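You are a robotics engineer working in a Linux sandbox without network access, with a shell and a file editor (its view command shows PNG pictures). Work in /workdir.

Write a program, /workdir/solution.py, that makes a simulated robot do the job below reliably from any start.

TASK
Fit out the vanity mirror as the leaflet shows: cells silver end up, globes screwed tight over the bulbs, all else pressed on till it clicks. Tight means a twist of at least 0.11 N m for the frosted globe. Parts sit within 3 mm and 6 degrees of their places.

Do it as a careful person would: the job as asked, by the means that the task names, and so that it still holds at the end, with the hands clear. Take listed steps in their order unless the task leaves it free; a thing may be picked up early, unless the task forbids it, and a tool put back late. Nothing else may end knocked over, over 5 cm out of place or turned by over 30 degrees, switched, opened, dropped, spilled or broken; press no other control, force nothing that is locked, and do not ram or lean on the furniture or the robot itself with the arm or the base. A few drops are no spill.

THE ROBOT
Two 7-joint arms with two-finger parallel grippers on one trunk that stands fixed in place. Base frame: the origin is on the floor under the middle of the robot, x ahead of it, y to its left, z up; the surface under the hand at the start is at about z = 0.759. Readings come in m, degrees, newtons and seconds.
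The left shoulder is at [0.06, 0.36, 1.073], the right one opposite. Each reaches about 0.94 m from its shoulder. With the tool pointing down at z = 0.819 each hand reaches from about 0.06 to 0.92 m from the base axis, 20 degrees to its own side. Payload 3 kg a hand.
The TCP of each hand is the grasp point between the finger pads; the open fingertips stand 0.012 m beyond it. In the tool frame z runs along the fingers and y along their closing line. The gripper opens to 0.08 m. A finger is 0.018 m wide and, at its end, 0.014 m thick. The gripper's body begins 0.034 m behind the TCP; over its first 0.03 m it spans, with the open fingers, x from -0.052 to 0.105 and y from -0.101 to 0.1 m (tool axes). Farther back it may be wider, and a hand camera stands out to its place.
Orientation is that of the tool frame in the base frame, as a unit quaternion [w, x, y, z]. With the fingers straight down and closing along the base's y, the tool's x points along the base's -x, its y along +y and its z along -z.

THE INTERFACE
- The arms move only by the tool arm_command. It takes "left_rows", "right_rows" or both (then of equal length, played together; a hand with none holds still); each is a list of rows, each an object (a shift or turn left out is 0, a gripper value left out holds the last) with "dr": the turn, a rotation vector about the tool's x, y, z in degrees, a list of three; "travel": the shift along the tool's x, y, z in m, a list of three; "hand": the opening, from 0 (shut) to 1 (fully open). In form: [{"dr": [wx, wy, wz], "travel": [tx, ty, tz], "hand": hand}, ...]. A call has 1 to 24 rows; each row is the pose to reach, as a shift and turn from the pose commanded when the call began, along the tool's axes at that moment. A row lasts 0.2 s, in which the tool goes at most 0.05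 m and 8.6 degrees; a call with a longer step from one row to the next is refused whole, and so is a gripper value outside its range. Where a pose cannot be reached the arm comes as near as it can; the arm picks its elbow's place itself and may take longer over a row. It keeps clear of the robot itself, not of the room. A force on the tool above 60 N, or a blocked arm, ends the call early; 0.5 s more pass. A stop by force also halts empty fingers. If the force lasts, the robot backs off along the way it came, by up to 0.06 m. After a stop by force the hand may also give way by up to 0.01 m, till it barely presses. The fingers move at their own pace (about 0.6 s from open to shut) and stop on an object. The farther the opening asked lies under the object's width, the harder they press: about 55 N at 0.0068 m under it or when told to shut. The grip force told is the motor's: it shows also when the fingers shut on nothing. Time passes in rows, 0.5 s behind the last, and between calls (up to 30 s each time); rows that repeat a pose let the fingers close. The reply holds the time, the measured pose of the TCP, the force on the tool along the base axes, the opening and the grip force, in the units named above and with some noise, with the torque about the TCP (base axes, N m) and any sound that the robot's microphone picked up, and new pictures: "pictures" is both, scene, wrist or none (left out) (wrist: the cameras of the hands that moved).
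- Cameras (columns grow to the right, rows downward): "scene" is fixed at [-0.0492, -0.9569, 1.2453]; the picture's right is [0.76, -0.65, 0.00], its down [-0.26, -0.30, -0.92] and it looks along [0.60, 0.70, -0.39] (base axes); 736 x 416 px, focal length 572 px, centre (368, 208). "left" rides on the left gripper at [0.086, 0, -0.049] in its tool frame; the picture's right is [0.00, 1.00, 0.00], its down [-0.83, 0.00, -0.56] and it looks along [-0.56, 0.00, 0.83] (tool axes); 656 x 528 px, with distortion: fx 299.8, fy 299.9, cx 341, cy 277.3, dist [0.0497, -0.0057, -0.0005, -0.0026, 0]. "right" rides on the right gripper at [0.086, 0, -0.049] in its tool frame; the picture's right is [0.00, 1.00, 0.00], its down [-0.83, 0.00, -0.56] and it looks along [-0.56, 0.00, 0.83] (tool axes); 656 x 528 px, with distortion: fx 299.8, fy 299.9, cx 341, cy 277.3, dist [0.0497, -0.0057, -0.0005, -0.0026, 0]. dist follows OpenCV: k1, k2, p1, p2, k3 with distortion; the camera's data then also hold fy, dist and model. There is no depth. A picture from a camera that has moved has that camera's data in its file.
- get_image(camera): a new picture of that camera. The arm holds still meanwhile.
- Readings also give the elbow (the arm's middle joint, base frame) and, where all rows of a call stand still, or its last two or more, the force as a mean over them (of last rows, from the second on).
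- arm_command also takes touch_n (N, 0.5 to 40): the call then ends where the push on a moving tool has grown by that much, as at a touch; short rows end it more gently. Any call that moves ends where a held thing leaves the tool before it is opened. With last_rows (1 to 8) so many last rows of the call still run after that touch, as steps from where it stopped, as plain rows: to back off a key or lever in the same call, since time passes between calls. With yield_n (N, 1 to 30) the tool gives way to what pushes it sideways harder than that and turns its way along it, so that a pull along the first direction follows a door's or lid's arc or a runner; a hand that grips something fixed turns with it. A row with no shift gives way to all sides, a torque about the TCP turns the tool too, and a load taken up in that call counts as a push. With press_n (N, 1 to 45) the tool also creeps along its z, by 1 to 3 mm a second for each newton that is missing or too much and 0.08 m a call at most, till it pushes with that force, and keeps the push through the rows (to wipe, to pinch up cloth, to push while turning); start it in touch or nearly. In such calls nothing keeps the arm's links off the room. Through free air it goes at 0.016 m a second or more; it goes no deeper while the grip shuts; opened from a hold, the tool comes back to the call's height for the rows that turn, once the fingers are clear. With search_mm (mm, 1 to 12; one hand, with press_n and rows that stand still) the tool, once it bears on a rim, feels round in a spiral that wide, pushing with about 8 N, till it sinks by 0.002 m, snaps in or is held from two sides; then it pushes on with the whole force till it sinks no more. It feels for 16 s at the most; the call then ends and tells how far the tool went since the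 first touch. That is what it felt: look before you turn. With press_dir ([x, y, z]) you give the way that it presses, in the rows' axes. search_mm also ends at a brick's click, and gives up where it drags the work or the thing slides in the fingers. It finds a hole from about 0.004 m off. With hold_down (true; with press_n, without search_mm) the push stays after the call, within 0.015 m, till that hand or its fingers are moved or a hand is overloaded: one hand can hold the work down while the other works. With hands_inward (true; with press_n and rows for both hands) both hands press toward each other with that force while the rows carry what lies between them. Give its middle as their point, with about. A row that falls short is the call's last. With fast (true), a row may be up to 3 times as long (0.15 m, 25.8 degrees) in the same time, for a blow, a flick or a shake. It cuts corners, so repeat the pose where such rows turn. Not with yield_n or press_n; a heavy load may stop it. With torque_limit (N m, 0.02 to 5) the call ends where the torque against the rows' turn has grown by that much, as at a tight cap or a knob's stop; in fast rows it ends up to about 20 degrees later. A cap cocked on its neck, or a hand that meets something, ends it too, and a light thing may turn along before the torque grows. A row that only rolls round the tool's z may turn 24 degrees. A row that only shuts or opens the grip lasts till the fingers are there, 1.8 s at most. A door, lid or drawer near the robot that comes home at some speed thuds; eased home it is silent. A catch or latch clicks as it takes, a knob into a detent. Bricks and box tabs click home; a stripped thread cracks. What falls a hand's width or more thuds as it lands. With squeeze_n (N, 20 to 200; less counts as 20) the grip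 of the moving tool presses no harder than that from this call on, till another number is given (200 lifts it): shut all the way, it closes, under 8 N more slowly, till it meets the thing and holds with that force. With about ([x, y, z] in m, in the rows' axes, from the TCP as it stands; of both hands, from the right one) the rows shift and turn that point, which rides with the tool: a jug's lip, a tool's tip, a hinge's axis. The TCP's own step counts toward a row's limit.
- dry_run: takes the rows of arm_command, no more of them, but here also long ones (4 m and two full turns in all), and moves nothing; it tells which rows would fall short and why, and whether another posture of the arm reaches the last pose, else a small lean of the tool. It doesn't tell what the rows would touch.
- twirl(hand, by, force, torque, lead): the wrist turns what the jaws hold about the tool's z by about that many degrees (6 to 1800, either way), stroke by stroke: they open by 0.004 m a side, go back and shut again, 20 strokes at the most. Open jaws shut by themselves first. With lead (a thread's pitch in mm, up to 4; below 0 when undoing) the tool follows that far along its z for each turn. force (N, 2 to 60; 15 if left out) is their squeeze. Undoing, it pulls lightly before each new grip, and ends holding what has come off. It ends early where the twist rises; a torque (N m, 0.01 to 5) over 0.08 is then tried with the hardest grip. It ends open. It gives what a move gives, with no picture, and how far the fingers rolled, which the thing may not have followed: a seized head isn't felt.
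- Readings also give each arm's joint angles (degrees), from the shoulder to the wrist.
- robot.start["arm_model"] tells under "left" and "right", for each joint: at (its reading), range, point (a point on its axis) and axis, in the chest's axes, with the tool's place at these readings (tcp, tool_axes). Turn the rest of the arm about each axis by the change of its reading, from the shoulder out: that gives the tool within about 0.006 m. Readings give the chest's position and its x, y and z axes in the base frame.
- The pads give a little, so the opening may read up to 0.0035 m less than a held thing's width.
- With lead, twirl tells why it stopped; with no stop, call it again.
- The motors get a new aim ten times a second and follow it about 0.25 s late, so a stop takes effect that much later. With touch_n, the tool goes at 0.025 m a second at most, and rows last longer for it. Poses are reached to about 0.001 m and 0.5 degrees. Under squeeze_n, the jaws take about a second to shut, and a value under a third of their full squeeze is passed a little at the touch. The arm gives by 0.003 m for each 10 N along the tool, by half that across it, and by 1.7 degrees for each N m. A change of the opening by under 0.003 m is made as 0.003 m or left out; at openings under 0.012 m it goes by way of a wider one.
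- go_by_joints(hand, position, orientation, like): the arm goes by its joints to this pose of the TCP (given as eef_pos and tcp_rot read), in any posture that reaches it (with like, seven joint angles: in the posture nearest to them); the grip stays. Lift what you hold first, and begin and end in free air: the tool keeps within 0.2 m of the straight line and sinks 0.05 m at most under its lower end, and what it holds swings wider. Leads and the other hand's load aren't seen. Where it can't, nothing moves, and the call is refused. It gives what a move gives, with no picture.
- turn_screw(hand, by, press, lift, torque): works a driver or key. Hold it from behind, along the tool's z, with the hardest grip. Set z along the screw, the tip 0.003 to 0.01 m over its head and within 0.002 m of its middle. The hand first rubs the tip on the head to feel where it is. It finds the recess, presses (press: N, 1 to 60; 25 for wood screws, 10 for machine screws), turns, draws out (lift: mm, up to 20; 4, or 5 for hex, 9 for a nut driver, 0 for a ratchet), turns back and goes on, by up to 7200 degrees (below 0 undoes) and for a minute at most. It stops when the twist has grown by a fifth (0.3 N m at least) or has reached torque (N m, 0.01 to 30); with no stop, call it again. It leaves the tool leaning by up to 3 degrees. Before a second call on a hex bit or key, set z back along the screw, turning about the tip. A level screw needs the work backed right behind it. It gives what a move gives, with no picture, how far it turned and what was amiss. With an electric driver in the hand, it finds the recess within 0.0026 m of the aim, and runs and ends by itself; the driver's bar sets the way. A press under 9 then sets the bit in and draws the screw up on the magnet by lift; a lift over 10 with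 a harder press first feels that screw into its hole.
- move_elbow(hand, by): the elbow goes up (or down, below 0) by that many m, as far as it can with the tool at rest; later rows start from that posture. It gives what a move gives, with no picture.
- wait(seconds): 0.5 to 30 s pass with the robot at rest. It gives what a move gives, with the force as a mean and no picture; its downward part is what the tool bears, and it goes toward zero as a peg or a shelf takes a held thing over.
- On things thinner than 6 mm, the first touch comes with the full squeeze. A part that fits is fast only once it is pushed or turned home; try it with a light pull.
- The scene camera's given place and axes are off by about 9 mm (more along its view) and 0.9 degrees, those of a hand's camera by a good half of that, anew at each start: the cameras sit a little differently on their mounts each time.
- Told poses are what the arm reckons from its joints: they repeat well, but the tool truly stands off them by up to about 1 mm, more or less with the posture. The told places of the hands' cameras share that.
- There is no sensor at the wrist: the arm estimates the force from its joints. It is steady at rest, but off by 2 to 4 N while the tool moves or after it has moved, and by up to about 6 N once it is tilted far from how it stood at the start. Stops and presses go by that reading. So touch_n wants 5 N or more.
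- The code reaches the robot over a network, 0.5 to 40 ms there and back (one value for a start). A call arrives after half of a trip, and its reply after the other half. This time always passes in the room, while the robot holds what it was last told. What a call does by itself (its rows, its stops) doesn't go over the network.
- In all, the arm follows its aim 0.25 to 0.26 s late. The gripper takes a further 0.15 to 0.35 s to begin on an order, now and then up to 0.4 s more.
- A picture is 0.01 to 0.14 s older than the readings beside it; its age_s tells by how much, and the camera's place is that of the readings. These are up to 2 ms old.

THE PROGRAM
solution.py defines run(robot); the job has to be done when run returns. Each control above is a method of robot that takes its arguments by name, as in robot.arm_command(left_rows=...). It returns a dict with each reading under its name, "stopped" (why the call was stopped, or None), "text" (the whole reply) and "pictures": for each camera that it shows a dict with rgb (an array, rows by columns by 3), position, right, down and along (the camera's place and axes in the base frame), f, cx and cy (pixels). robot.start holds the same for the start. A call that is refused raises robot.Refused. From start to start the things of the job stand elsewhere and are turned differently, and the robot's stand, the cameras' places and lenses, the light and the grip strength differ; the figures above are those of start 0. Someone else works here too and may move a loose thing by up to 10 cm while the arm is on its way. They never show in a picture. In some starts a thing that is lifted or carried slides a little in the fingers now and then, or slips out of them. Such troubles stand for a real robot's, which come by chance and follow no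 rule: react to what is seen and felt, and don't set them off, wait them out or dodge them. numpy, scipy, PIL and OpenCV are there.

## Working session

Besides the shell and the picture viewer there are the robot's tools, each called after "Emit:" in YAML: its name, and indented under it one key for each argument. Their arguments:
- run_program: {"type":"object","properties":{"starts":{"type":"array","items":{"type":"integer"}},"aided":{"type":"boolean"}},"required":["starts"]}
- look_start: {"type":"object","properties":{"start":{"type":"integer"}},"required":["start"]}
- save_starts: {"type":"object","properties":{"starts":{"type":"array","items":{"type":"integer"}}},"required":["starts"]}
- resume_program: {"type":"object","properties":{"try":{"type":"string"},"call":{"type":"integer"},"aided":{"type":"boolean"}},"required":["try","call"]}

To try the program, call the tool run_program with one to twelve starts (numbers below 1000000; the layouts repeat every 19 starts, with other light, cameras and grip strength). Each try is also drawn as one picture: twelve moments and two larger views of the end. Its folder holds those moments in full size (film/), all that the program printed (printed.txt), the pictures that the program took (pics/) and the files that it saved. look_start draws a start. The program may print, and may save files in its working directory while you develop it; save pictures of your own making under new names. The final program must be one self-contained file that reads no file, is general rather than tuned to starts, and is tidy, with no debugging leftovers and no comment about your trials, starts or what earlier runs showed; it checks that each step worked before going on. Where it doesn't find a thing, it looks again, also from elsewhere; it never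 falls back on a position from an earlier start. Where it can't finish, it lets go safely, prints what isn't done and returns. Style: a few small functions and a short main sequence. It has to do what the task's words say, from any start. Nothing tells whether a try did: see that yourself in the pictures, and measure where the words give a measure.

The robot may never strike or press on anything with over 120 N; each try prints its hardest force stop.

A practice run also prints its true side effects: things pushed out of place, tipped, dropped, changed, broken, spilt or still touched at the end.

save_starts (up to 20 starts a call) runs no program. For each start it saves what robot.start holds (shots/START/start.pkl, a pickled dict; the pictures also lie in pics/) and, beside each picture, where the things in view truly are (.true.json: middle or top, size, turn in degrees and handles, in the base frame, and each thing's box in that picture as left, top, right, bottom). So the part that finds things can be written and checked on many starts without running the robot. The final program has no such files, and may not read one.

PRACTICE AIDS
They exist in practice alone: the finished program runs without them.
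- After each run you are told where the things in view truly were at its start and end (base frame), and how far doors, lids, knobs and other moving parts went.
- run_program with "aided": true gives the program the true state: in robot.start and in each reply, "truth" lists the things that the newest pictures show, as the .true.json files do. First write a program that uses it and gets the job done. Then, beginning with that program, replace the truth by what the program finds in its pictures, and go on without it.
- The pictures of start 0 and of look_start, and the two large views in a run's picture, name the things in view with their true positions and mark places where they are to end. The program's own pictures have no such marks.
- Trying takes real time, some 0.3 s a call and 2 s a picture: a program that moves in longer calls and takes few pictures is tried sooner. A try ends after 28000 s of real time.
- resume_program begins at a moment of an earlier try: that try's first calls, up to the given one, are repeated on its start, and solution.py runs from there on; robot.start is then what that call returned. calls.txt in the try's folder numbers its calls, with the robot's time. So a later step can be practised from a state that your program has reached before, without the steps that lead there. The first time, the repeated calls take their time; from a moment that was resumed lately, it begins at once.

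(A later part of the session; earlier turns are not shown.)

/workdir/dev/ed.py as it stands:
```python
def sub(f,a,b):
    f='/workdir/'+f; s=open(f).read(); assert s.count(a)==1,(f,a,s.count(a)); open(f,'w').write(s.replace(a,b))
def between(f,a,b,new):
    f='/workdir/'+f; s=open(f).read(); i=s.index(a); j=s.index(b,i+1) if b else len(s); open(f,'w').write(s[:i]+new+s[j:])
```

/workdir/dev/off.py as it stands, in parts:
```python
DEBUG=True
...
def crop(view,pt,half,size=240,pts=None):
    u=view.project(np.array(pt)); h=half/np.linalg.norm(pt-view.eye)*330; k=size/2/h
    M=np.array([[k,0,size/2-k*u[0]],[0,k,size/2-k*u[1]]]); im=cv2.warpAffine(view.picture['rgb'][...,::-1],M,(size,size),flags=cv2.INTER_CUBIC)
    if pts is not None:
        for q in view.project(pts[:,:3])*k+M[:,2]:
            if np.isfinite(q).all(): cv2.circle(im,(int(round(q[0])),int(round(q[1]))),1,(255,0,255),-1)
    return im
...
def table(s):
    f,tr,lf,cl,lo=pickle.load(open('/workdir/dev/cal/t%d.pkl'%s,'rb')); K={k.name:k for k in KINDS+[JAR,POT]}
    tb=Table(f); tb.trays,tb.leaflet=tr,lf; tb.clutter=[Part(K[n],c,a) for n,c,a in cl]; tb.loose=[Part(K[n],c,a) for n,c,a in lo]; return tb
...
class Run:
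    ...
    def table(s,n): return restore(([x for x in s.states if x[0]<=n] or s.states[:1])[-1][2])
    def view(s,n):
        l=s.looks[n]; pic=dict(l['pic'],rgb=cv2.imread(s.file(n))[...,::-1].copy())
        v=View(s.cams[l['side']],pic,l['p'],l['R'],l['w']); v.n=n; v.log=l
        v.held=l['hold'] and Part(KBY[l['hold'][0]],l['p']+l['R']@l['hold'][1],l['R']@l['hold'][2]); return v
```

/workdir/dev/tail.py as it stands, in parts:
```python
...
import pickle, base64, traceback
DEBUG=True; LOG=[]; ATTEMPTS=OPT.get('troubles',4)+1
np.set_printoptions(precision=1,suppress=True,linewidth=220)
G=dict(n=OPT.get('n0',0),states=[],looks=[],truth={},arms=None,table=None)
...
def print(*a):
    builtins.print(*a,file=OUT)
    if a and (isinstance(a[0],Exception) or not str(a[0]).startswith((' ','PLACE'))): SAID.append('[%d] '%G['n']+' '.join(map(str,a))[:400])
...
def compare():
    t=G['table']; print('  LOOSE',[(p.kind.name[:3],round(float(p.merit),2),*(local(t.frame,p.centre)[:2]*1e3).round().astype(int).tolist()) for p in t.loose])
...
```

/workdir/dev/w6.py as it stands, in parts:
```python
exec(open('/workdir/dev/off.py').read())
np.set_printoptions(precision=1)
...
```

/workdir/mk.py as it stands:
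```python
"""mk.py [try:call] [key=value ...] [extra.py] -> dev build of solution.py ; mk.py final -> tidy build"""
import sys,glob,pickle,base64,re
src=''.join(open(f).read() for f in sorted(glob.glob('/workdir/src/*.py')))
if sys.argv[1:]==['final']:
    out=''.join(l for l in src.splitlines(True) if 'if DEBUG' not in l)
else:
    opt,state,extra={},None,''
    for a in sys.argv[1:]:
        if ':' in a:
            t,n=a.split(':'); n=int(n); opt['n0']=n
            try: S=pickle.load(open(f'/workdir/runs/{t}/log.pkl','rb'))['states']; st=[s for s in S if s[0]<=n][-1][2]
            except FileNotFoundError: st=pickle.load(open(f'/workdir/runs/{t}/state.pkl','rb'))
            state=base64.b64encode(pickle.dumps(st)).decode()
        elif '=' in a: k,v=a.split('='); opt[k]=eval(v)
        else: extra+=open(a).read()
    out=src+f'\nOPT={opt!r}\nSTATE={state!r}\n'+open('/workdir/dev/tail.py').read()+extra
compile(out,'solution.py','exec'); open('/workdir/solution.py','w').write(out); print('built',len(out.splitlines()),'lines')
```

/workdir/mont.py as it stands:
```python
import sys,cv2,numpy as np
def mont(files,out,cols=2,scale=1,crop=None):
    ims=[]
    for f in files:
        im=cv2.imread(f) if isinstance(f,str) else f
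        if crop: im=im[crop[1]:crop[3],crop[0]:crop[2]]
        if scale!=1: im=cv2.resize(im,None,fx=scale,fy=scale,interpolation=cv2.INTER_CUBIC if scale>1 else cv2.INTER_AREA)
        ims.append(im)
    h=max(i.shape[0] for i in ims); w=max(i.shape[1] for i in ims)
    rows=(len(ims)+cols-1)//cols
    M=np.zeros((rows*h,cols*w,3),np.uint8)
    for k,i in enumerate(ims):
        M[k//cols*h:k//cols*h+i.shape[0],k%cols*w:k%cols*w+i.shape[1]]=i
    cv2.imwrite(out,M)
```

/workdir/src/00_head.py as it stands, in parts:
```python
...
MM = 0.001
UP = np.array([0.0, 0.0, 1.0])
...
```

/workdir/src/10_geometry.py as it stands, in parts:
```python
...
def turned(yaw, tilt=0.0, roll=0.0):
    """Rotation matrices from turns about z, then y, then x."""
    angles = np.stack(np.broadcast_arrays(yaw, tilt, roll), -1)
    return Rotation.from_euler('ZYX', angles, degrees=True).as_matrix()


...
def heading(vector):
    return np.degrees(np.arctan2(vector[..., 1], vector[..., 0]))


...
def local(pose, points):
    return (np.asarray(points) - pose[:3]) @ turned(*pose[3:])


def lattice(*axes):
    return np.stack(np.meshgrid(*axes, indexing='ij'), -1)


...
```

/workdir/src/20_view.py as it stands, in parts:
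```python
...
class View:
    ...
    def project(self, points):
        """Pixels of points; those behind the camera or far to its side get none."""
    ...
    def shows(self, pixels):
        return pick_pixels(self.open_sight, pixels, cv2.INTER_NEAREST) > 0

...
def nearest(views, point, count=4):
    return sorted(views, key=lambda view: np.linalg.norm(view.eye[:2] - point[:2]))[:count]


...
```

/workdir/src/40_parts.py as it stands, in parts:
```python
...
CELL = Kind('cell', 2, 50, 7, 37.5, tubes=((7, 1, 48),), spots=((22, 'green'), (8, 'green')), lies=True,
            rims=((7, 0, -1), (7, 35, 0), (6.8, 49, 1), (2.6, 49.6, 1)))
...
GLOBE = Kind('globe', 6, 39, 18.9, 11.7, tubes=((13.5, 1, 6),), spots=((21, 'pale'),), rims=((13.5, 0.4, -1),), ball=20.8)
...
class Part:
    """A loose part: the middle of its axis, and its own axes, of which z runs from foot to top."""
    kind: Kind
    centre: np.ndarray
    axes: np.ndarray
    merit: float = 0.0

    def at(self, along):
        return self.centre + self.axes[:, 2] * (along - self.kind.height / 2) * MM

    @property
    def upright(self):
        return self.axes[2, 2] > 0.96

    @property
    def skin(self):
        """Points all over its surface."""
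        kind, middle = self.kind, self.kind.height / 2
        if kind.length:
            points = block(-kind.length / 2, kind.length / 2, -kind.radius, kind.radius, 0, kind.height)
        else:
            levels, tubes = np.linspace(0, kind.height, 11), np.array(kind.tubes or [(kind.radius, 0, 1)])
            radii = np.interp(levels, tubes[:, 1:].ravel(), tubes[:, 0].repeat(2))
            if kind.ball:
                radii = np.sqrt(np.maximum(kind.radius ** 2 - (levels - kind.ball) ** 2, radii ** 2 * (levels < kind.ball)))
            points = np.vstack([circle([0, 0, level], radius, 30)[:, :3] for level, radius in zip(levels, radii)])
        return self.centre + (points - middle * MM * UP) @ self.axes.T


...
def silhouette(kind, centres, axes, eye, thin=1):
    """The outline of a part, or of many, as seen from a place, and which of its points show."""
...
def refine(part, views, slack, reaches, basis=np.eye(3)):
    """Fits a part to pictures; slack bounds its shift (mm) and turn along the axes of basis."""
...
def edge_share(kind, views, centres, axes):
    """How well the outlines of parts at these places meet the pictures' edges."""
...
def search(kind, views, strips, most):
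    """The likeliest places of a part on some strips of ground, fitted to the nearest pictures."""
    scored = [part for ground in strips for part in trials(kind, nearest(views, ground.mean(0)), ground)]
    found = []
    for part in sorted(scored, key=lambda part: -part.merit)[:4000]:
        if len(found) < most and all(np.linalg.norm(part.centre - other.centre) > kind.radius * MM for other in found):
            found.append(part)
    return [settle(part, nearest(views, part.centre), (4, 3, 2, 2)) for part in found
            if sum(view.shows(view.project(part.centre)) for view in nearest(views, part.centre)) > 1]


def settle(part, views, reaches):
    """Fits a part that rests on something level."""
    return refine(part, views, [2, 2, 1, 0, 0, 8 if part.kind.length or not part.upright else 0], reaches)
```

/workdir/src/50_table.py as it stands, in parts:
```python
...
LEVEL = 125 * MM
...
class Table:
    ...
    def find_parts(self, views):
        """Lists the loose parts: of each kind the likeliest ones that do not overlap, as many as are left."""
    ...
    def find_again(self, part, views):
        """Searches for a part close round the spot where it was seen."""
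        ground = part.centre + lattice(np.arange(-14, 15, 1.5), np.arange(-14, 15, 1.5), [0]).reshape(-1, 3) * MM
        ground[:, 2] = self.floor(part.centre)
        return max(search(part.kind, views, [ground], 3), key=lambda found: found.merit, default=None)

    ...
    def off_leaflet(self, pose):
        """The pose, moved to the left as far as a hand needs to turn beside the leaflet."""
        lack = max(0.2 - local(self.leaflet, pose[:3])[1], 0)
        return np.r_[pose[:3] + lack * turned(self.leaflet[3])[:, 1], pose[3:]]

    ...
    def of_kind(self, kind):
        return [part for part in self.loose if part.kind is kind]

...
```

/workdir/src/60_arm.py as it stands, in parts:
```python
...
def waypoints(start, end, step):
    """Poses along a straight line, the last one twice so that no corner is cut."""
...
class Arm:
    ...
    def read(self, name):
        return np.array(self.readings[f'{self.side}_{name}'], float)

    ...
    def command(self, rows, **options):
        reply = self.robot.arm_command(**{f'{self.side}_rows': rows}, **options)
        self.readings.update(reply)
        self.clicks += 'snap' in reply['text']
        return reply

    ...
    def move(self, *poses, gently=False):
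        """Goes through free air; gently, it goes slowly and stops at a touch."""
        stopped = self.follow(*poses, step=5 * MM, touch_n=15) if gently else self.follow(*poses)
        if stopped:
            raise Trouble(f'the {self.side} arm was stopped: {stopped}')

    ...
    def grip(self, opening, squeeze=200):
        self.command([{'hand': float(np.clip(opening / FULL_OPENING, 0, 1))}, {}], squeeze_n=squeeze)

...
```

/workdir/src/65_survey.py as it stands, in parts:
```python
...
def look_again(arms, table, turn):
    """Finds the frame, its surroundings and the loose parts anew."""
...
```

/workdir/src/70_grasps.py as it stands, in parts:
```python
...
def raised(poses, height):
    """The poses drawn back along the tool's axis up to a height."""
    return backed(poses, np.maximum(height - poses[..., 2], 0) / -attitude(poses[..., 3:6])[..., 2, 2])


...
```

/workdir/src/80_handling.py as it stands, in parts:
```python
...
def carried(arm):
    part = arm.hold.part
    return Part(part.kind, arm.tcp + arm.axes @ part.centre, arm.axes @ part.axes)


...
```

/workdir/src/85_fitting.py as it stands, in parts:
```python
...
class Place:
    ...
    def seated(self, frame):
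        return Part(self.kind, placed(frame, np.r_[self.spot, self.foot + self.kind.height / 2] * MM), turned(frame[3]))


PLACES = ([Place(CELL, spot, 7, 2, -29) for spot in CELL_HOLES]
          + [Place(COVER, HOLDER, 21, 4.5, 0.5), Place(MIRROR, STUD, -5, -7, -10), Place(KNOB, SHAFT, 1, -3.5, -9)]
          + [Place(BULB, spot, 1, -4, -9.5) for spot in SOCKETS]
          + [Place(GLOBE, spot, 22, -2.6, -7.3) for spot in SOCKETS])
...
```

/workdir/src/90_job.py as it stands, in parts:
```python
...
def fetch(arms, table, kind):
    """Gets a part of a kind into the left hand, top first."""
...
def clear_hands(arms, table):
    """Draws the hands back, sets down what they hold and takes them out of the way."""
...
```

Emit:
run_program:
  starts: [56,58]
  aided: true

```text
start 56: the program ran to its end; ended at 919 s after 502 calls; force stops 0; side effects: none; picture: runs/035_start56/film.png
truly, at the start (base frame, m): vanity mirror frame middle [0.596, 0.13, 0.78], turned -87.0 degrees; battery cell middle [0.657, 0.534, 0.791], turned -179.0 degrees; battery cell middle [0.641, 0.429, 0.791], turned -87.0 degrees; small bulb middle [0.658, -0.162, 0.772], turned 27.0 degrees; small bulb middle [0.665, 0.411, 0.772], turned 30.0 degrees; small bulb middle [0.706, -0.043, 0.767], turned -170.0 degrees; small bulb middle [0.484, 0.314, 0.767], turned 69.0 degrees; small bulb middle [0.682, -0.287, 0.772], turned 141.0 degrees; frosted globe middle [0.575, 0.515, 0.785], turned -87.0 degrees; frosted globe middle [0.61, -0.105, 0.785], turned -86.0 degrees; frosted globe middle [0.579, 0.436, 0.785], turned -87.0 degrees; frosted globe middle [0.616, -0.184, 0.785], turned -86.0 degrees; frosted globe middle [0.583, 0.356, 0.785], turned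 -87.0 degrees; frosted globe middle [0.621, -0.264, 0.785], turned -86.0 degrees; battery cover middle [0.645, 0.359, 0.777], turned -87.0 degrees; dimmer knob middle [0.558, -0.17, 0.773], turned 158.0 degrees
truly, at the end (base frame, m): vanity mirror frame middle [0.596, 0.13, 0.78], turned -87.0 degrees; small bulb middle [0.658, -0.161, 0.772], turned 118.0 degrees; small bulb middle [0.706, -0.043, 0.767], turned -170.0 degrees; small bulb middle [0.683, -0.286, 0.772], turned 54.0 degrees; frosted globe middle [0.575, 0.515, 0.785], turned -87.0 degrees; frosted globe middle [0.61, -0.105, 0.785], turned -86.0 degrees; frosted globe middle [0.579, 0.436, 0.785], turned -87.0 degrees; frosted globe middle [0.616, -0.185, 0.785], turned -86.0 degrees; frosted globe middle [0.583, 0.356, 0.785], turned -87.0 degrees; frosted globe middle [0.621, -0.264, 0.785], turned -86.0 degrees; battery cover middle [0.603, -0.002, 0.807], turned -86.0 degrees; dimmer knob middle [0.6, 0.051, 0.792], turned 180.0 degrees; magnifying mirror middle [0.591, 0.21, 0.791], turned -7.0 degrees
truly, parts that move: brush washer button slides from 0 (shut) to 4 (open) mm: -0 at the start, -0 to -0 on the way, -0 at the end; pencil drawer slides from 0 (shut) to 343 (open) mm: 0 at the start, 0 to 0 on the way, 0 at the end; brush washer disc turns from 0 (shut) to 360 (open) degrees: 0 at the start, 0 to 0 on the way, 0 at the end; hair clip drawer slides from 0 (shut) to 343 (open) mm: 0 at the start, 0 to 0 on the way, 0 at the end
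[61] DROP cell [ 58. 165.  42.] | [63] dropped | [64] the cell slipped out of the fingers | [243] DROP cover [ 63. 186.  59.] | [245] dropped | [246] the cover slipped out of the fingers | [357] DROP magnifying mirror [  60. -285.   13.] | [359] dropped | [360] the magnifying mirror slipped out of the fingers | [443] DROP knob [ -56. -338.    8.] | [445] dropped | [446] the knob slipped out of the fingers | [502] END fitted 5 calls 502 looks 105

start 58: the program ran to its end; ended at 716 s after 361 calls; force stops 0; side effects: none; picture: runs/035_start58/film.png
truly, at the start (base frame, m): vanity mirror frame middle [0.538, 0.188, 0.774], turned -80.0 degrees; battery cell middle [0.532, 0.592, 0.784], turned -158.0 degrees; battery cell middle [0.541, 0.478, 0.784], turned -81.0 degrees; small bulb middle [0.414, 0.549, 0.774], turned -81.0 degrees; small bulb middle [0.464, -0.098, 0.76], turned 81.0 degrees; small bulb middle [0.435, 0.356, 0.765], turned 105.0 degrees; small bulb middle [0.535, 0.001, 0.76], turned -22.0 degrees; small bulb middle [0.582, 0.519, 0.76], turned -12.0 degrees; small bulb middle [0.517, -0.088, 0.765], turned -153.0 degrees; frosted globe middle [0.465, 0.557, 0.779], turned -81.0 degrees; frosted globe middle [0.566, -0.055, 0.779], turned -81.0 degrees; frosted globe middle [0.478, 0.478, 0.779], turned -81.0 degrees; frosted globe middle [0.648, -0.098, 0.779], turned 101.0 degrees; frosted globe middle [0.491, 0.399, 0.779], turned -81.0 degrees; frosted globe middle [0.486, -0.189, 0.774], turned 151.0 degrees; battery cover middle [0.552, 0.409, 0.771], turned -81.0 degrees
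truly, at the end (base frame, m): vanity mirror frame middle [0.538, 0.188, 0.774], turned -80.0 degrees; battery cell middle [0.552, 0.368, 0.774], turned -166.0 degrees; battery cell middle [0.572, 0.06, 0.783], turned -132.0 degrees; small bulb middle [0.414, 0.549, 0.774], turned -81.0 degrees; small bulb middle [0.464, -0.098, 0.76], turned 81.0 degrees; small bulb middle [0.435, 0.356, 0.765], turned 105.0 degrees; small bulb middle [0.535, 0.001, 0.76], turned -22.0 degrees; small bulb middle [0.517, -0.088, 0.765], turned -153.0 degrees; frosted globe middle [0.465, 0.557, 0.779], turned -81.0 degrees; frosted globe middle [0.566, -0.055, 0.779], turned -81.0 degrees; frosted globe middle [0.478, 0.478, 0.779], turned -81.0 degrees; frosted globe middle [0.648, -0.098, 0.779], turned 101.0 degrees; frosted globe middle [0.491, 0.399, 0.779], turned -81.0 degrees; frosted globe middle [0.486, -0.189, 0.774], turned 151.0 degrees; battery cover middle [0.552, 0.409, 0.771], turned -81.0 degrees; dimmer knob middle [0.645, -0.03, 0.767], turned -118.0 degrees
[61] DROP cell [ 45. 163.  41.] | [63] dropped | [64] the cell slipped out of the fingers | [128] the cell is not where it was seen | [231] no cell comes to hand | [291] the hand met something on its way to the cover | [359] the cell is not where it was seen | [361] a cell could not be fitted | [361] END fitted 1 calls 361 looks 102
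```

```bash
cd /workdir && grep -v "LOOSE" runs/035_start58/log.txt | cut -c1-170 | head -90; cat > dev/u30.py <<'E'
exec(open('/workdir/dev/off.py').read())
R=Run(sys.argv[1]); pt=np.array(eval(sys.argv[2])); lo,hi=int(sys.argv[3]),int(sys.argv[4]); ims=[]
for n in R.looks:
    if lo<=n<=hi:
        v=R.view(n)
        if v.shows(v.project(pt)):
            im=crop(v,pt,0.06,300); cv2.putText(im,str(n),(5,20),0,.6,(0,0,255),2); ims.append(im)
ims=ims[:12]; ims+=[ims[0]*0]*(-len(ims)%4)
cv2.imwrite('/workdir/v/a.png',np.vstack([np.hstack(ims[i:i+4]) for i in range(0,len(ims),4)]))
E
python dev/u30.py 035_start58 '[0.552,0.368,0.774]' 64 175
```

```text
  calibration share 0.81 5
  calibrated left [ 531.1  229.4  787.  9791.8] [-5.2  1.8 -2.6 -3.6  2.9 -5.4]
  calibration share 0.84 4
  calibrated right [ 531.7  228.9  787.3 9752.1] [-3.3  2.6 -2.2  1.8  7.5  4.8]
PLACE 0 cell (11.5, -173.6) t 88.8
 move left cell upright [ 62.6 357.5  -2.9] worth 8.5 fit
    [50] mark
  pick left cell shift [ 1.  -0.8 -1.3] turn 0.0 merit 0.62 grasp [340.    0.    0.   14.   12.    5.5] lift 37.6
   short 0.9
DROP cell [ 45. 163.  41.]
dropped
the cell slipped out of the fingers
PLACE 0 cell (11.5, -173.6) t 131.4
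 move left cell upright [ 51.7 243.6  -3.5] worth 8.5 fit
    [94] mark
  pick left cell shift [ 0.3 -0.4 -0.6] turn 0.0 merit 0.54 grasp [330.    0.    0.   14.   12.    5.5] lift 37.5
   short 0.5
  in hand [ 0.  0. -0.] [0.8 0.1] merit 0.67
  aim yaw -80 [530.9 229.5 787. ] 9.83
  in hand [-0.2  0.2 -0.1] [ 1.2 -0.1] merit 0.68
  lowered 0 0 to -29.7
  pressed [-2.4  1.7 20.5] None
  foot -29.9 [ 0.3 -0.3  4.6]
  seen [ 0.3  0.1 -0.9] merit 0.45
PLACE 1 cell (-11.5, -173.6) t 234.6
 move left cell lying [ 67.8 133.4 -20.8] worth -3.0 carry
    [121] mark
the cell is not where it was seen
PLACE 1 cell (-11.5, -173.6) t 254.7
 move left cell lying [ 42.9 134.5 -21.1] worth 1.8 carry
    [159] mark
  pick left cell shift [  5.4 -17.6  -0.3] turn -173.4 merit 0.41 grasp [274.6 -15.    0.   13.9  12.    2.4] lift 9.6
 move left cell lying [ 45.3 116.2 -21.4] worth -3.1 carry
    [165] mark
  pick left cell shift [-9.  10.5 -4.7] turn -0.0 merit 0.47 grasp [-78.9  15.    0.   13.9  12.   -0.3] lift 9.3
 move left cell lying [ 38.2 128.1 -26.1] worth -4.5 drag
    [173] mark
  pick left cell shift [ 7.2 -0.8  0.8] turn 179.0 merit 0.52 grasp [-78.9   0.    0.    0.    7.    4.6] lift 13.6
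 move left cell lying [ 45.1 126.1 -25.3] worth -3.4 drag
    [180] mark
  pick left cell shift [-0.3 -6.4 -0.9] turn 179.4 merit 0.52 grasp [280.1   0.    0.    0.    7.    4.6] lift 14.4
 move left cell lying [ 43.7 119.9 -26.2] worth -8.9 drag
    [186] mark
  pick left cell shift [ 2.3 10.2 -0.4] turn -0.7 merit 0.45 grasp [-80.5  30.    0.    0.    7.   -0.7] lift 8.6
 move left cell lying [ 47.7 129.5 -26.6] worth -4.7 carry
    [193] mark
  pick left cell shift [-4.1  2.2  6.4] turn 179.9 merit 0.49 grasp [-81.2  15.    0.   13.9  12.   -2.6] lift -0.8
 move left cell lying [ 44.  132.3 -20.2] worth 2.2 carry
    [201] mark
  pick left cell shift [  4.3 -14.8  -0.5] turn -175.8 merit 0.46 grasp [278.7 -15.    0.   13.9  12.    3.3] lift 9.1
 move left cell lying [ 45.8 117.  -20.7] worth -1.0 carry
    [209] mark
  pick left cell shift [-8.7  9.7 -5. ] turn -22.4 merit 0.44 grasp [-77.2  15.    0.   13.9  12.    0.8] lift 10.0
 move left cell lying [ 38.9 128.1 -25.7] worth -5.5 drag
    [217] mark
  pick left cell shift [ 7.4 -5.5 -1. ] turn 21.0 merit 0.42 grasp [-89.6   0.    0.    0.    7.    4.1] lift 14.0
 move left cell lying [ 45.2 121.5 -26.7] worth -8.7 drag
    [224] mark
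  pick left cell shift [-0.3  5.2  1.4] turn 1.1 merit 0.49 grasp [-78.6  25.    0.    0.    7.    1.5] lift 13.0
no cell comes to hand
PLACE 1 cell (-11.5, -173.6) t 463.6
 move left cell lying [ 47.3 128.5 -19.3] worth 1.5 carry
    [262] mark
  pick left cell shift [ 0.5  6.1 11.4] turn 72.2 merit 0.42 grasp [-72.2   0.    0.   13.9  12.    3.1] lift 6.5
 move left cell upright [ 48.9 134.4  -7.9] worth 5.9 fit
    [268] mark
  pick left cell shift [  6.2  -5.6 -13. ] turn -0.0 merit 0.40 grasp [320.    0.    0.   14.   12.    5.5] lift 37.9
 move left cell lying [ 54.  127.8 -20.9] worth -2.3 carry
    [275] mark
  pick left cell shift [ -1.1 -17.4  -5.6] turn -10.7 merit 0.40 grasp [-70.  -15.    0.   13.9  12.    0.6] lift 9.9
 move left cover upright [ 51.4 174.2 -16.3] worth -12.6 carry
    [282] mark
  pick left cover shift [ 0.7 -0.2 -0.9] turn 0.3 merit 0.87 grasp [ 9.3  0.   0.  30.  12.   4.7] lift 11.5
   short 9.4
the hand met something on its way to the cover
PLACE 1 cell (-11.5, -173.6) t 585.1
 move left cell lying [ 42.5 132.8 -22.1] worth 0.5 carry
    [324] mark
  pick left cell shift [ 3.9 -6.9  2.3] turn -173.4 merit 0.51 grasp [275.1  15.    0.   13.9  12.    2.9] lift 6.0
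 move left cell lying [ 45.2 125.3 -19.8] worth 2.7 carry
    [330] mark
  pick left cell shift [-7.7  3.  -6.3] turn 0.3 merit 0.41 grasp [-78.3  15.    0.   13.9  12.    3.5] lift 4.8
 move left cell lying [ 38.1 129.6 -26.1] worth -5.7 drag
    [338] mark
  pick left cell shift [ 7.3 -3.   4.8] turn -1.9 merit 0.59 grasp [-78.    0.    0.    0.    7.    4.6] lift 14.0
 move left cell lying [ 44.8 125.4 -21.3] worth 2.6 carry
    [345] mark
  pick left cell shift [ 6.6  2.7 -5.4] turn 9.1 merit 0.44 grasp [-79.9  15.    0.   13.9  12.    2.6] lift 9.8
 move left cell lying [ 51.8 126.9 -26.7] worth -5.2 drag
    [352] mark
```

View /workdir/v/a.png

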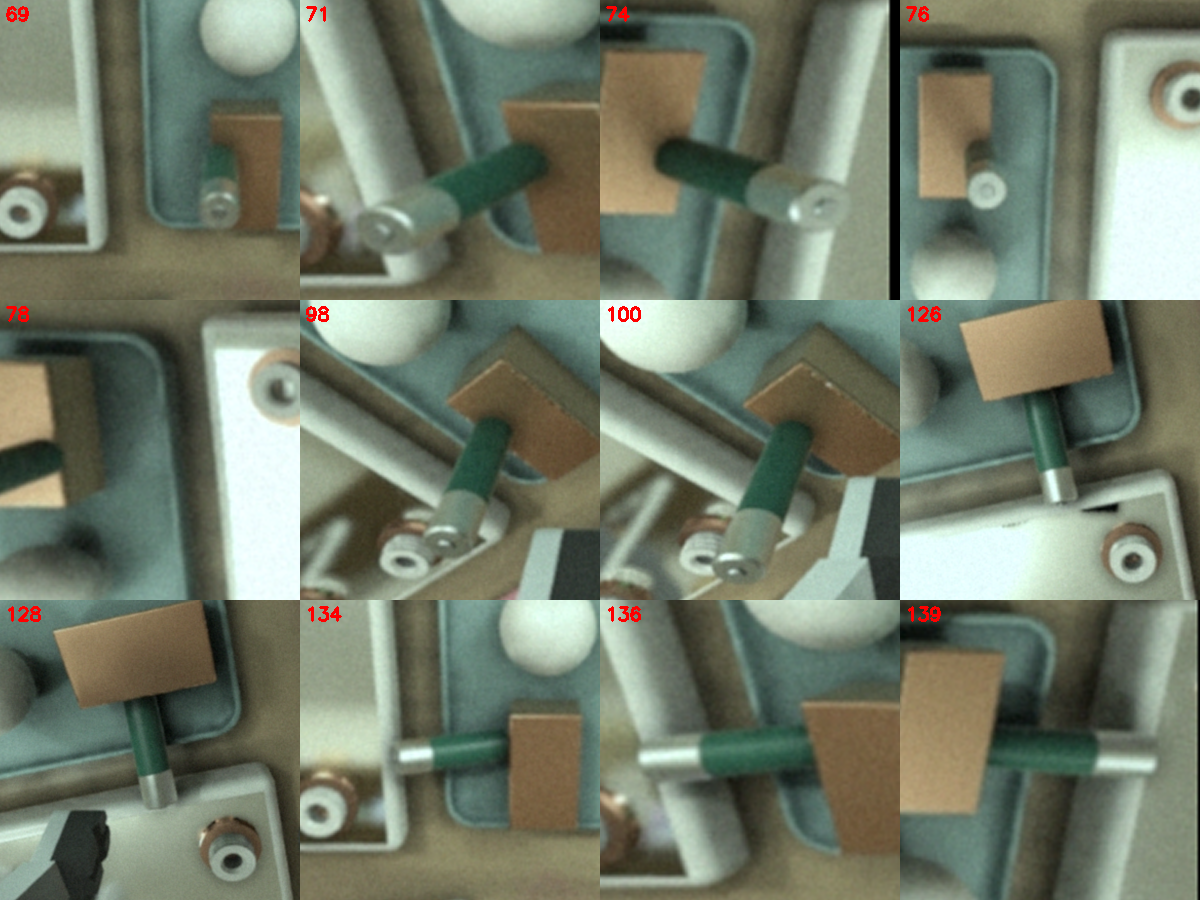

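```bash
cd /workdir && cat > dev/x24.py <<'E'
RNG=np.random.default_rng(1)
def job(arms,table):
    arm=arms[0]
    for k in range(6):
        fetch(arms,table,GLOBE); place=PLACES[11+k]
        a=raised(arm.pose,table.top+LEVEL); b=np.r_[place.seated(table.frame).centre[:2],a[2:]]; u=(-0.2,0.1,0.3,0.5,0.7,0.4)[k]
        if u<0: arm.move(a+(arm.pose-a)*(-u/0.5))
        else: arm.move(a); arm.move(table.off_leaflet(a+(b-a)*u))
        print('DROP',(local(table.frame,carried(arm).at(0))/MM).round())
        arm.grip(arm.opening+0.012); arm.hold=None; arm.move(raised(arm.pose,table.top+LEVEL))
    clear_hands(arms,table); look_again(arms,table,0); compare()
    print('TRUE',[(local(table.frame,t['centre'])/MM).round(1).tolist() for t in {tuple(np.round(t['centre'],2)):t for l in G['looks'][-9:] for t in l['truth'] if 'globe' in t['name']}.values()])
E
python mk.py 034_start56:688 dev/x24.py
```

```text
built 1646 lines
```

Emit:
resume_program:
  try: "034_start56"
  call: 688
  aided: true

```text
start 56: the program ran to its end; ended at 1312 s after 36 calls; force stops 0; side effects: none; picture: runs/036_start56/film.png
truly, at the start (base frame, m): vanity mirror frame middle [0.596, 0.13, 0.78], turned -87.0 degrees; battery cell middle [0.657, 0.534, 0.791], turned -179.0 degrees; battery cell middle [0.641, 0.429, 0.791], turned -87.0 degrees; small bulb middle [0.658, -0.162, 0.772], turned 27.0 degrees; small bulb middle [0.665, 0.411, 0.772], turned 30.0 degrees; small bulb middle [0.706, -0.043, 0.767], turned -170.0 degrees; small bulb middle [0.484, 0.314, 0.767], turned 69.0 degrees; small bulb middle [0.682, -0.287, 0.772], turned 141.0 degrees; frosted globe middle [0.575, 0.515, 0.785], turned -87.0 degrees; frosted globe middle [0.61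, -0.105, 0.785], turned -86.0 degrees; frosted globe middle [0.579, 0.436, 0.785], turned -87.0 degrees; frosted globe middle [0.616, -0.184, 0.785], turned -86.0 degrees; frosted globe middle [0.583, 0.356, 0.785], turned -87.0 degrees; frosted globe middle [0.621, -0.264, 0.785], turned -86.0 degrees; battery cover middle [0.645, 0.359, 0.777], turned -87.0 degrees; dimmer knob middle [0.558, -0.17, 0.773], turned 158.0 degrees
truly, at the end (base frame, m): vanity mirror frame middle [0.596, 0.13, 0.78], turned -87.0 degrees; small bulb middle [0.667, 0.097, 0.8], turned -141.0 degrees; small bulb middle [0.658, 0.253, 0.8], turned -69.0 degrees; small bulb middle [0.662, 0.175, 0.8], turned -98.0 degrees; small bulb middle [0.529, 0.09, 0.8], turned -18.0 degrees; frosted globe middle [0.583, 0.482, 0.785], turned -87.0 degrees; frosted globe middle [0.61, -0.105, 0.785], turned -86.0 degrees; frosted globe middle [0.579, 0.436, 0.785], turned -87.0 degrees; frosted globe middle [0.611, -0.185, 0.785], turned -86.0 degrees; frosted globe middle [0.583, 0.356, 0.785], turned -87.0 degrees; frosted globe middle [0.621, -0.265, 0.785], turned -86.0 degrees; battery cover middle [0.603, -0.002, 0.807], turned -87.0 degrees; dimmer knob middle [0.6, 0.051, 0.792], turned 178.0 degrees; magnifying mirror middle [0.591, 0.21, 0.791], turned -6.0 degrees; left bulb tray middle [0.587, 0.436, 0.77], turned -87.0 degrees; nail tip holder middle [0.722, 0.466, 0.776], turned -82.0 degrees
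truly, parts that move: hair clip drawer slides from 0 (shut) to 343 (open) mm: 0 at the start, 0 to 0 on the way, 0 at the end
[701] DROP [   3. -356.   36.] | [716] DROP [  6. 311.  68.] | [724] the hand met something on its way to the globe | [724] END fitted 11 calls 724 looks 6
```

```bash
cd /workdir && cat > dev/x24.py <<'E'
def fling(arm,table,place,u):
    a=raised(arm.pose,table.top+LEVEL); arm.move(a); a=table.off_leaflet(a); arm.move(a,gently=True); b=np.r_[place.seated(table.frame).centre[:2],a[2:]]
    P=waypoints(a,b,0.045); k=int(u*len(P))-2; R=arm.axes; w=arm.opening
    arm.command([dict(travel=((p-a)[:3]@R).tolist(),**({'hand':float((w+0.01)/0.08)} if i>=k else {})) for i,p in enumerate(P)])
def job(arms,table):
    arm=arms[0]
    for k in range(6):
        try:
            fetch(arms,table,GLOBE); fling(arm,table,PLACES[11+k],(0.3,0.4,0.3,0.5,0.6,0.4)[k]); arm.hold=None
        except Trouble as e: print(e); clear_hands(arms,table)
    clear_hands(arms,table); look_again(arms,table,0); compare()
    print('TRUE',[(local(table.frame,t['centre'])/MM).round(1).tolist() for t in {tuple(np.round(t['centre'],2)):t for l in G['looks'][-9:] for t in l['truth'] if 'globe' in t['name']}.values()])
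E
python mk.py 034_start56:688 dev/x24.py
```

```text
built 1646 lines
```

Emit:
resume_program:
  try: "034_start56"
  call: 688
  aided: true

```text
start 56: the program ran to its end; ended at 1423 s after 99 calls; force stops 0; side effects: vm globe1 on the floor; nail tips was pushed out of place; picture: runs/037_start56/film.png
truly, at the start (base frame, m): vanity mirror frame middle [0.596, 0.13, 0.78], turned -87.0 degrees; battery cell middle [0.657, 0.534, 0.791], turned -179.0 degrees; battery cell middle [0.641, 0.429, 0.791], turned -87.0 degrees; small bulb middle [0.658, -0.162, 0.772], turned 27.0 degrees; small bulb middle [0.665, 0.411, 0.772], turned 30.0 degrees; small bulb middle [0.706, -0.043, 0.767], turned -170.0 degrees; small bulb middle [0.484, 0.314, 0.767], turned 69.0 degrees; small bulb middle [0.682, -0.287, 0.772], turned 141.0 degrees; frosted globe middle [0.575, 0.515, 0.785], turned -87.0 degrees; frosted globe middle [0.61, -0.105, 0.785], turned -86.0 degrees; frosted globe middle [0.579, 0.436, 0.785], turned -87.0 degrees; frosted globe middle [0.616, -0.184, 0.785], turned -86.0 degrees; frosted globe middle [0.583, 0.356, 0.785], turned -87.0 degrees; frosted globe middle [0.621, -0.264, 0.785], turned -86.0 degrees; battery cover middle [0.645, 0.359, 0.777], turned -87.0 degrees; dimmer knob middle [0.558, -0.17, 0.773], turned 158.0 degrees
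truly, at the end (base frame, m): vanity mirror frame middle [0.596, 0.13, 0.78], turned -87.0 degrees; small bulb middle [0.667, 0.097, 0.8], turned -141.0 degrees; small bulb middle [0.658, 0.253, 0.8], turned -69.0 degrees; small bulb middle [0.525, 0.167, 0.8], turned -38.0 degrees; small bulb middle [0.52, 0.245, 0.8], turned -73.0 degrees; small bulb middle [0.662, 0.175, 0.8], turned -98.0 degrees; small bulb middle [0.529, 0.09, 0.8], turned -18.0 degrees; frosted globe middle [0.699, 0.449, 0.78], turned -31.0 degrees; frosted globe middle [0.103, 0.504, 0.02], turned 154.0 degrees; frosted globe middle [0.605, 0.39, 0.784], turned -53.0 degrees; frosted globe middle [0.625, -0.039, 0.782], turned -82.0 degrees; frosted globe middle [0.583, 0.355, 0.785], turned -87.0 degrees; frosted globe middle [0.621, -0.265, 0.785], turned -86.0 degrees; battery cover middle [0.603, -0.002, 0.807], turned -87.0 degrees; dimmer knob middle [0.6, 0.051, 0.792], turned 178.0 degrees; magnifying mirror middle [0.591, 0.21, 0.791], turned -6.0 degrees
truly, parts that move: brush washer button slides from 0 (shut) to 4 (open) mm: -0 at the start, -0 to -0 on the way, -0 at the end; pencil drawer slides from 0 (shut) to 343 (open) mm: 0 at the start, 0 to 0 on the way, 0 at the end; brush washer disc turns from 0 (shut) to 360 (open) degrees: 0 at the start, 0 to 0 on the way, 0 at the end; hair clip drawer slides from 0 (shut) to 343 (open) mm: 0 at the start, 0 to 0 on the way, 0 at the end
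[732] the hand met something on its way to the globe | [754] the hand met something on its way to the globe | [787] TRUE [[120.4, 271.5, -14.5], [-471.8, 358.3, -774.5], [23.4, 217.6, -10.5], [20.4, -211.8, -12.5], [-0.4, 183.8, -9.5], [4.4, -437.3, -9.5]] | [787] END fitted 11 calls 787 looks 21
```

```bash
cd /workdir && grep LOOSE runs/037_start56/log.txt; cat > dev/u31.py <<'E'
exec(open('/workdir/dev/off.py').read())
R=Run(sys.argv[1]); rows=[]; V=[R.view(n) for n in list(R.looks)[-9:]]
for pt in np.array(eval(sys.argv[2])):
    rows.append(np.hstack([crop(v,pt,0.04,250) if v.shows(v.project(pt)) else np.zeros((250,250,3),np.uint8) for v in nearest(V,pt)]))
cv2.imwrite('/workdir/v/a.png',np.vstack(rows))
E
python dev/u31.py 037_start56 '[[0.699,0.449,0.78],[0.605,0.39,0.784],[0.625,-0.039,0.782],[0.621,-0.265,0.785]]'
```

```text
  LOOSE [('glo', 0.95, 4, -356), ('glo', 0.94, 2, -276), ('glo', 0.9, 5, -436), ('glo', 0.89, 0, 345), ('glo', 0.85, 0, 265), ('glo', 0.75, 0, 185)]
  LOOSE [('glo', 0.87, 5, -437), ('glo', 0.83, 120, 271), ('glo', 0.78, 21, -211), ('glo', 0.69, -1, 184), ('glo', 0.43, 21, 217)]
```

View /workdir/v/a.png

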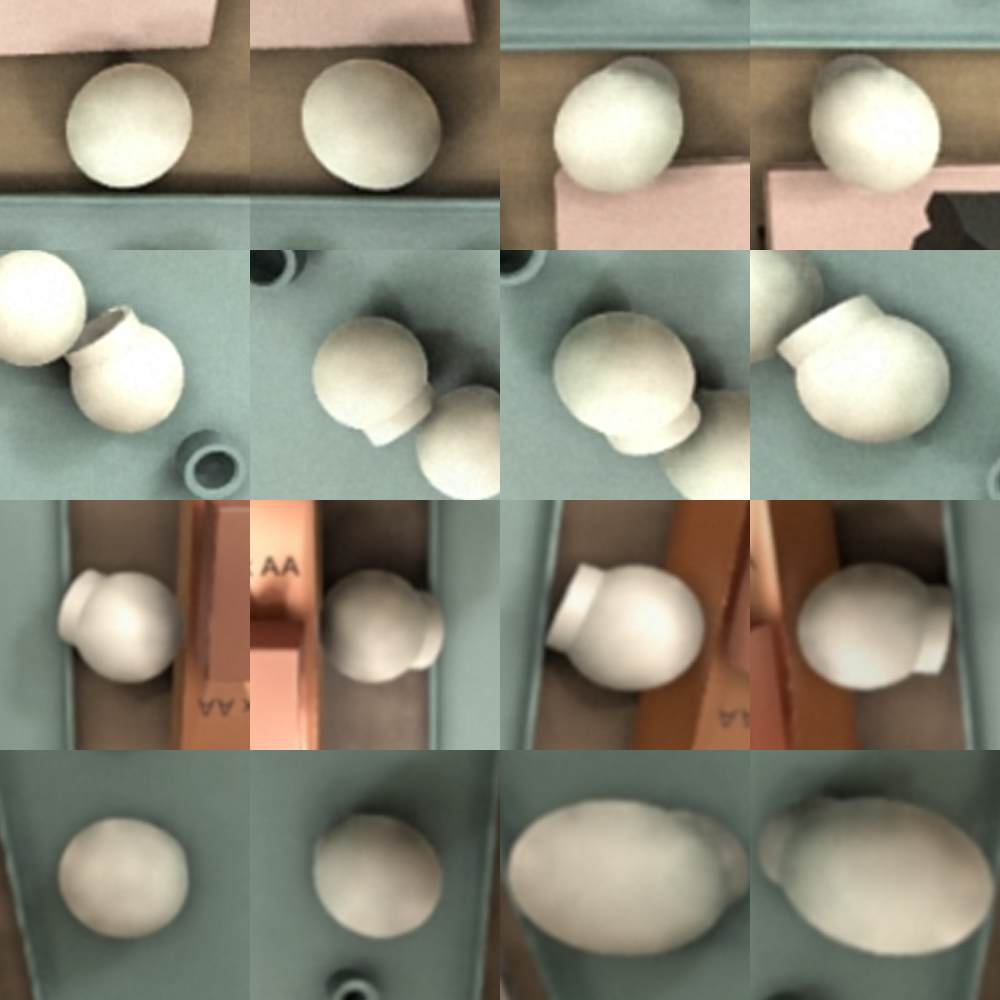

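```bash
cd /workdir && cp -r src /workdir/dev/src_v6 && python - <<'E'
exec(open('/workdir/dev/ed.py').read())
between('src/40_parts.py',"def settle(part, views, reaches):",None,'''def odd_rests(part):
    """Guesses at a globe that has tipped over, or at a lying part that leans on something."""
    if part.kind.ball:
        return [Part(part.kind, part.centre, axes) for axes in turned(np.arange(0, 360, 30), 85)]
    return [Part(part.kind, part.centre + rise * MM * UP, axes) for rise in (2, 8)
            for axes in turned(heading(part.axes[:, 2]), [70, 110]) if not part.upright]


def settle(part, views):
    """Fits a part that rests on something level, unless it clearly fits better in another way."""
    level = refine(part, views, [2, 2, 1, 0, 0, 8 if part.kind.length or not part.upright else 0], (4, 3, 2, 2))
    odd = [refine(guess, views, [4, 2, 4, 0, 10, 10], (7, 5, 3, 2, 2), turned(heading(guess.axes[:, 2])))
           for guess in odd_rests(level) if 0.25 < level.merit < 0.85]
    if DEBUG and odd: ODD.append((level, max(odd, key=lambda each: each.merit)))
    return max([level] + [each for each in odd if each.merit > max(level.merit + 0.1, 0.6)], key=lambda each: each.merit)


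''')
sub('src/40_parts.py',"settle(part, nearest(views, part.centre), (4, 3, 2, 2))","settle(part, nearest(views, part.centre))")
sub('src/40_parts.py','''    @property
    def upright(self):
        return self.axes[2, 2] > 0.96
''','''    @property
    def slope(self):
        return np.degrees(np.arcsin(np.clip(self.axes[2, 2], -1, 1)))

    @property
    def upright(self):
        return self.slope > 74
''')
E
cat > dev/u32.py <<'E'
ODD=[]
exec(open('/workdir/dev/off.py').read())
def show(tb,tag,parts):
    for l,o in ODD:
        if any(p is l or p is o for p in parts): print(tag,l.kind.name,(local(tb.frame,l.centre)/MM).round(),'%.2f'%l.merit,'| odd',((o.centre-l.centre)/MM).round(),'slope %.0f merit %.2f'%(o.slope,o.merit),'TAKEN' if any(p is o for p in parts) else '')
    ODD.clear()
R=Run('037_start56'); tb=R.table(999); t0=time.time(); tb.find_parts([R.view(n) for n in list(R.looks)[-9:]]); show(tb,'037',tb.loose); print(time.time()-t0)
R=Run('035_start58'); N=list(R.looks); tb=R.table(159); i=[k for k,n in enumerate(N) if n<=159][-1]
t0=time.time(); tb.find_parts([R.view(n) for n in N[i-8:i+1]]); show(tb,'035',tb.loose); print(time.time()-t0)
for m in (121,159,165,173,180,186,193,201):
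    tb=R.table(m); V=[R.view(n) for n in N if n>m][:2]; p=tb.find_again(tb.of_kind(CELL)[0],V); show(tb,m,[p])
E
python dev/u32.py
```

```text
037 globe [120. 271. -14.] 0.84 | odd [ 1. -1.  1.] slope 7 merit 0.66 
037 globe [ 21. 217.  -8.] 0.43 | odd [ 2.  1. -2.] slope 2 merit 0.82 TAKEN
037 globe [  21. -211.  -12.] 0.78 | odd [-0. -1.  1.] slope 5 merit 0.73 
8.83384919166565
035 cell [ 43. 135. -21.] 0.53 | odd [2. 0. 7.] slope -20 merit 0.57 
035 bulb [-73. 141. -22.] 0.77 | odd [-0. -0.  0.] slope -1 merit 0.79 
035 bulb [ -35. -226.  -27.] 0.76 | odd [ 0.  0. -0.] slope 2 merit 0.77 
035 bulb [-122. -312.  -27.] 0.81 | odd [-0. -0. -0.] slope 0 merit 0.81 
035 bulb [ -68. -310.  -22.] 0.84 | odd [-0. -0. -0.] slope 0 merit 0.82 
035 bulb [ 99. 277. -27.] 0.74 | odd [-0. -0. -0.] slope 1 merit 0.74 
035 globe [ -9. 335.  -9.] 0.84 | odd [ 1. -0.  1.] slope 0 merit 0.72 
035 globe [-11. 175.  -9.] 0.78 | odd [-1.  1.  1.] slope 5 merit 0.71 
27.058125257492065
159 cell [ 45. 126. -21.] 0.39 | odd [-0.  1.  9.] slope -20 merit 0.50 
165 cell [ 38. 128. -26.] 0.45 | odd [-1. -1.  7.] slope 14 merit 0.49 
173 cell [ 45. 126. -25.] 0.51 | odd [-1.  5. 15.] slope -16 merit 0.54 
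186 cell [ 48. 129. -27.] 0.44 | odd [ 0. -0. 16.] slope 23 merit 0.58 
201 cell [ 46. 117. -21.] 0.45 | odd [-1.  0.  8.] slope -21 merit 0.61 TAKEN
```

```bash
cd /workdir && cat > dev/u33.py <<'E'
ODD=[]
exec(open('/workdir/dev/off.py').read())
R=Run('037_start56'); tb=R.table(999); V=[R.view(n) for n in list(R.looks)[-9:]]; tb.find_parts(V); rows=[]
for l,o in ODD:
    if any(p is l or p is o for p in tb.loose):
        row=[]
        for v in nearest(V,o.centre):
            s,vis=silhouette(GLOBE,o.centre,o.axes,v.eye); row.append(crop(v,o.centre,0.036,300,s[vis]))
        rows.append(np.hstack(row))
cv2.imwrite('/workdir/v/a.png',np.vstack(rows))
E
python dev/u33.py
```

```text
(no output)
```

View /workdir/v/a.png

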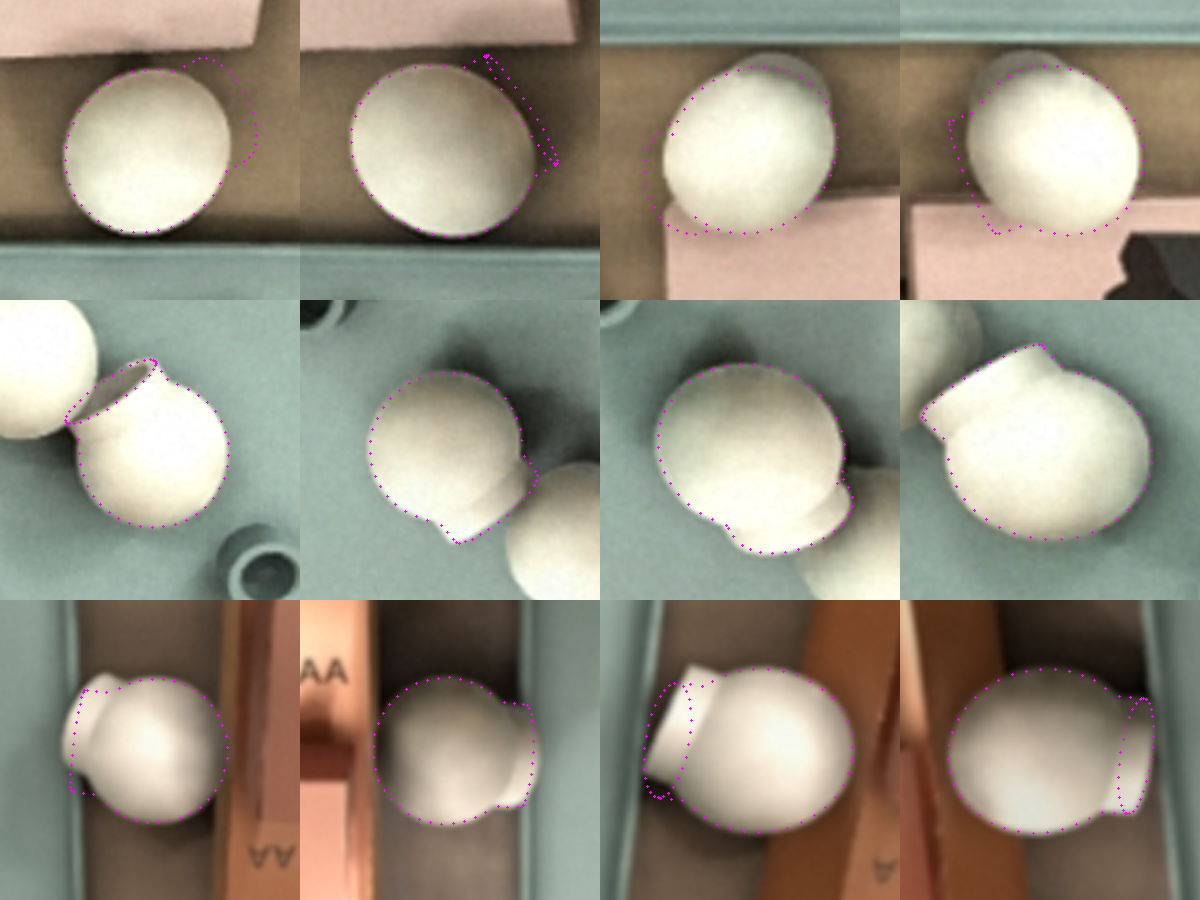

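```bash
cd /workdir && python - <<'E'
exec(open('/workdir/dev/ed.py').read())
between('src/40_parts.py',"def odd_rests(part):",None,'''def odd_rest(part, views):
    """The likeliest pose of a globe that has tipped over, or of a lying part that leans on something."""
    yaw = heading(part.axes[:, 2])
    yaws, tilts, shifts = [yaw], np.arange(58, 123, 8), (np.arange(-12, 13, 3), np.arange(-7.5, 8, 1.5), np.arange(0, 18, 2))
    if part.kind.ball:
        yaws, tilts, shifts = np.arange(0, 360, 15), (55, 70, 85, 100), [(-1.5, 0, 1.5)] * 3
    centres = part.centre + lattice(*shifts).reshape(-1, 3) @ turned(yaw).T * MM
    turns = turned(*lattice(yaws, tilts).reshape(-1, 2).T)
    scores = np.array([edge_share(part.kind, views, centres, axes) for axes in turns])
    turn, centre = np.unravel_index(scores.argmax(), scores.shape)
    return refine(Part(part.kind, centres[centre], turns[turn]), views, [2, 2, 2, 8, 8, 0], (5, 4, 3, 2, 2), turns[turn])


def settle(part, views):
    """Fits a part that rests on something level, unless it fits better in another way."""
    level = refine(part, views, [2, 2, 1, 0, 0, 8 if part.kind.length or not part.upright else 0], (4, 3, 2, 2))
    if 0.3 < level.merit < (0.85 if part.kind.ball else 0 if part.upright else 0.65):
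        odd = odd_rest(level, views)
        if DEBUG: ODD.append((level, odd))
        if odd.merit > max(level.merit + 0.05, 0.7 if part.kind.ball else 0.5):
            return odd
    return level


''')
E
sed -i 's/^DEBUG=True; LOG=\[\]/DEBUG=True; ODD=[]; LOG=[]/' dev/tail.py; sed -i '1s/.*/DEBUG=True; ODD=[]/' dev/off.py; python dev/u32.py
```

```text
037 globe [120. 271. -14.] 0.84 | odd [1. 1. 1.] slope 32 merit 0.71 
037 globe [ 21. 217.  -8.] 0.43 | odd [ 2.  1. -2.] slope 2 merit 0.81 TAKEN
037 globe [  21. -211.  -12.] 0.78 | odd [-0. -1.  1.] slope 30 merit 0.96 TAKEN
4.429333686828613
035 cell [ 43. 135. -21.] 0.53 | odd [ 2.  1. 10.] slope -14 merit 0.49 
035 globe [ -9. 335.  -9.] 0.84 | odd [0. 1. 1.] slope 26 merit 0.72 
035 globe [-11. 175.  -9.] 0.78 | odd [ 0. -1.  0.] slope 41 merit 0.77 
23.43751549720764
159 cell [ 45. 126. -21.] 0.39 | odd [  6. -11.   1.] slope 10 merit 0.48 
165 cell [ 38. 128. -26.] 0.45 | odd [ 5.  6. 13.] slope 25 merit 0.75 TAKEN
173 cell [ 48. 113. -27.] 0.41 | odd [-5. 13.  6.] slope 36 merit 0.52 TAKEN
180 cell [ 46. 113. -26.] 0.42 | odd [-4. 13.  7.] slope 34 merit 0.56 TAKEN
186 cell [ 48. 129. -27.] 0.44 | odd [-4.  3. 15.] slope 26 merit 0.78 TAKEN
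193 cell [ 37. 132. -20.] 0.40 | odd [7. 2. 6.] slope 26 merit 0.69 TAKEN
201 cell [ 46. 117. -21.] 0.45 | odd [ 2. 15. 15.] slope -10 merit 0.54 TAKEN
```

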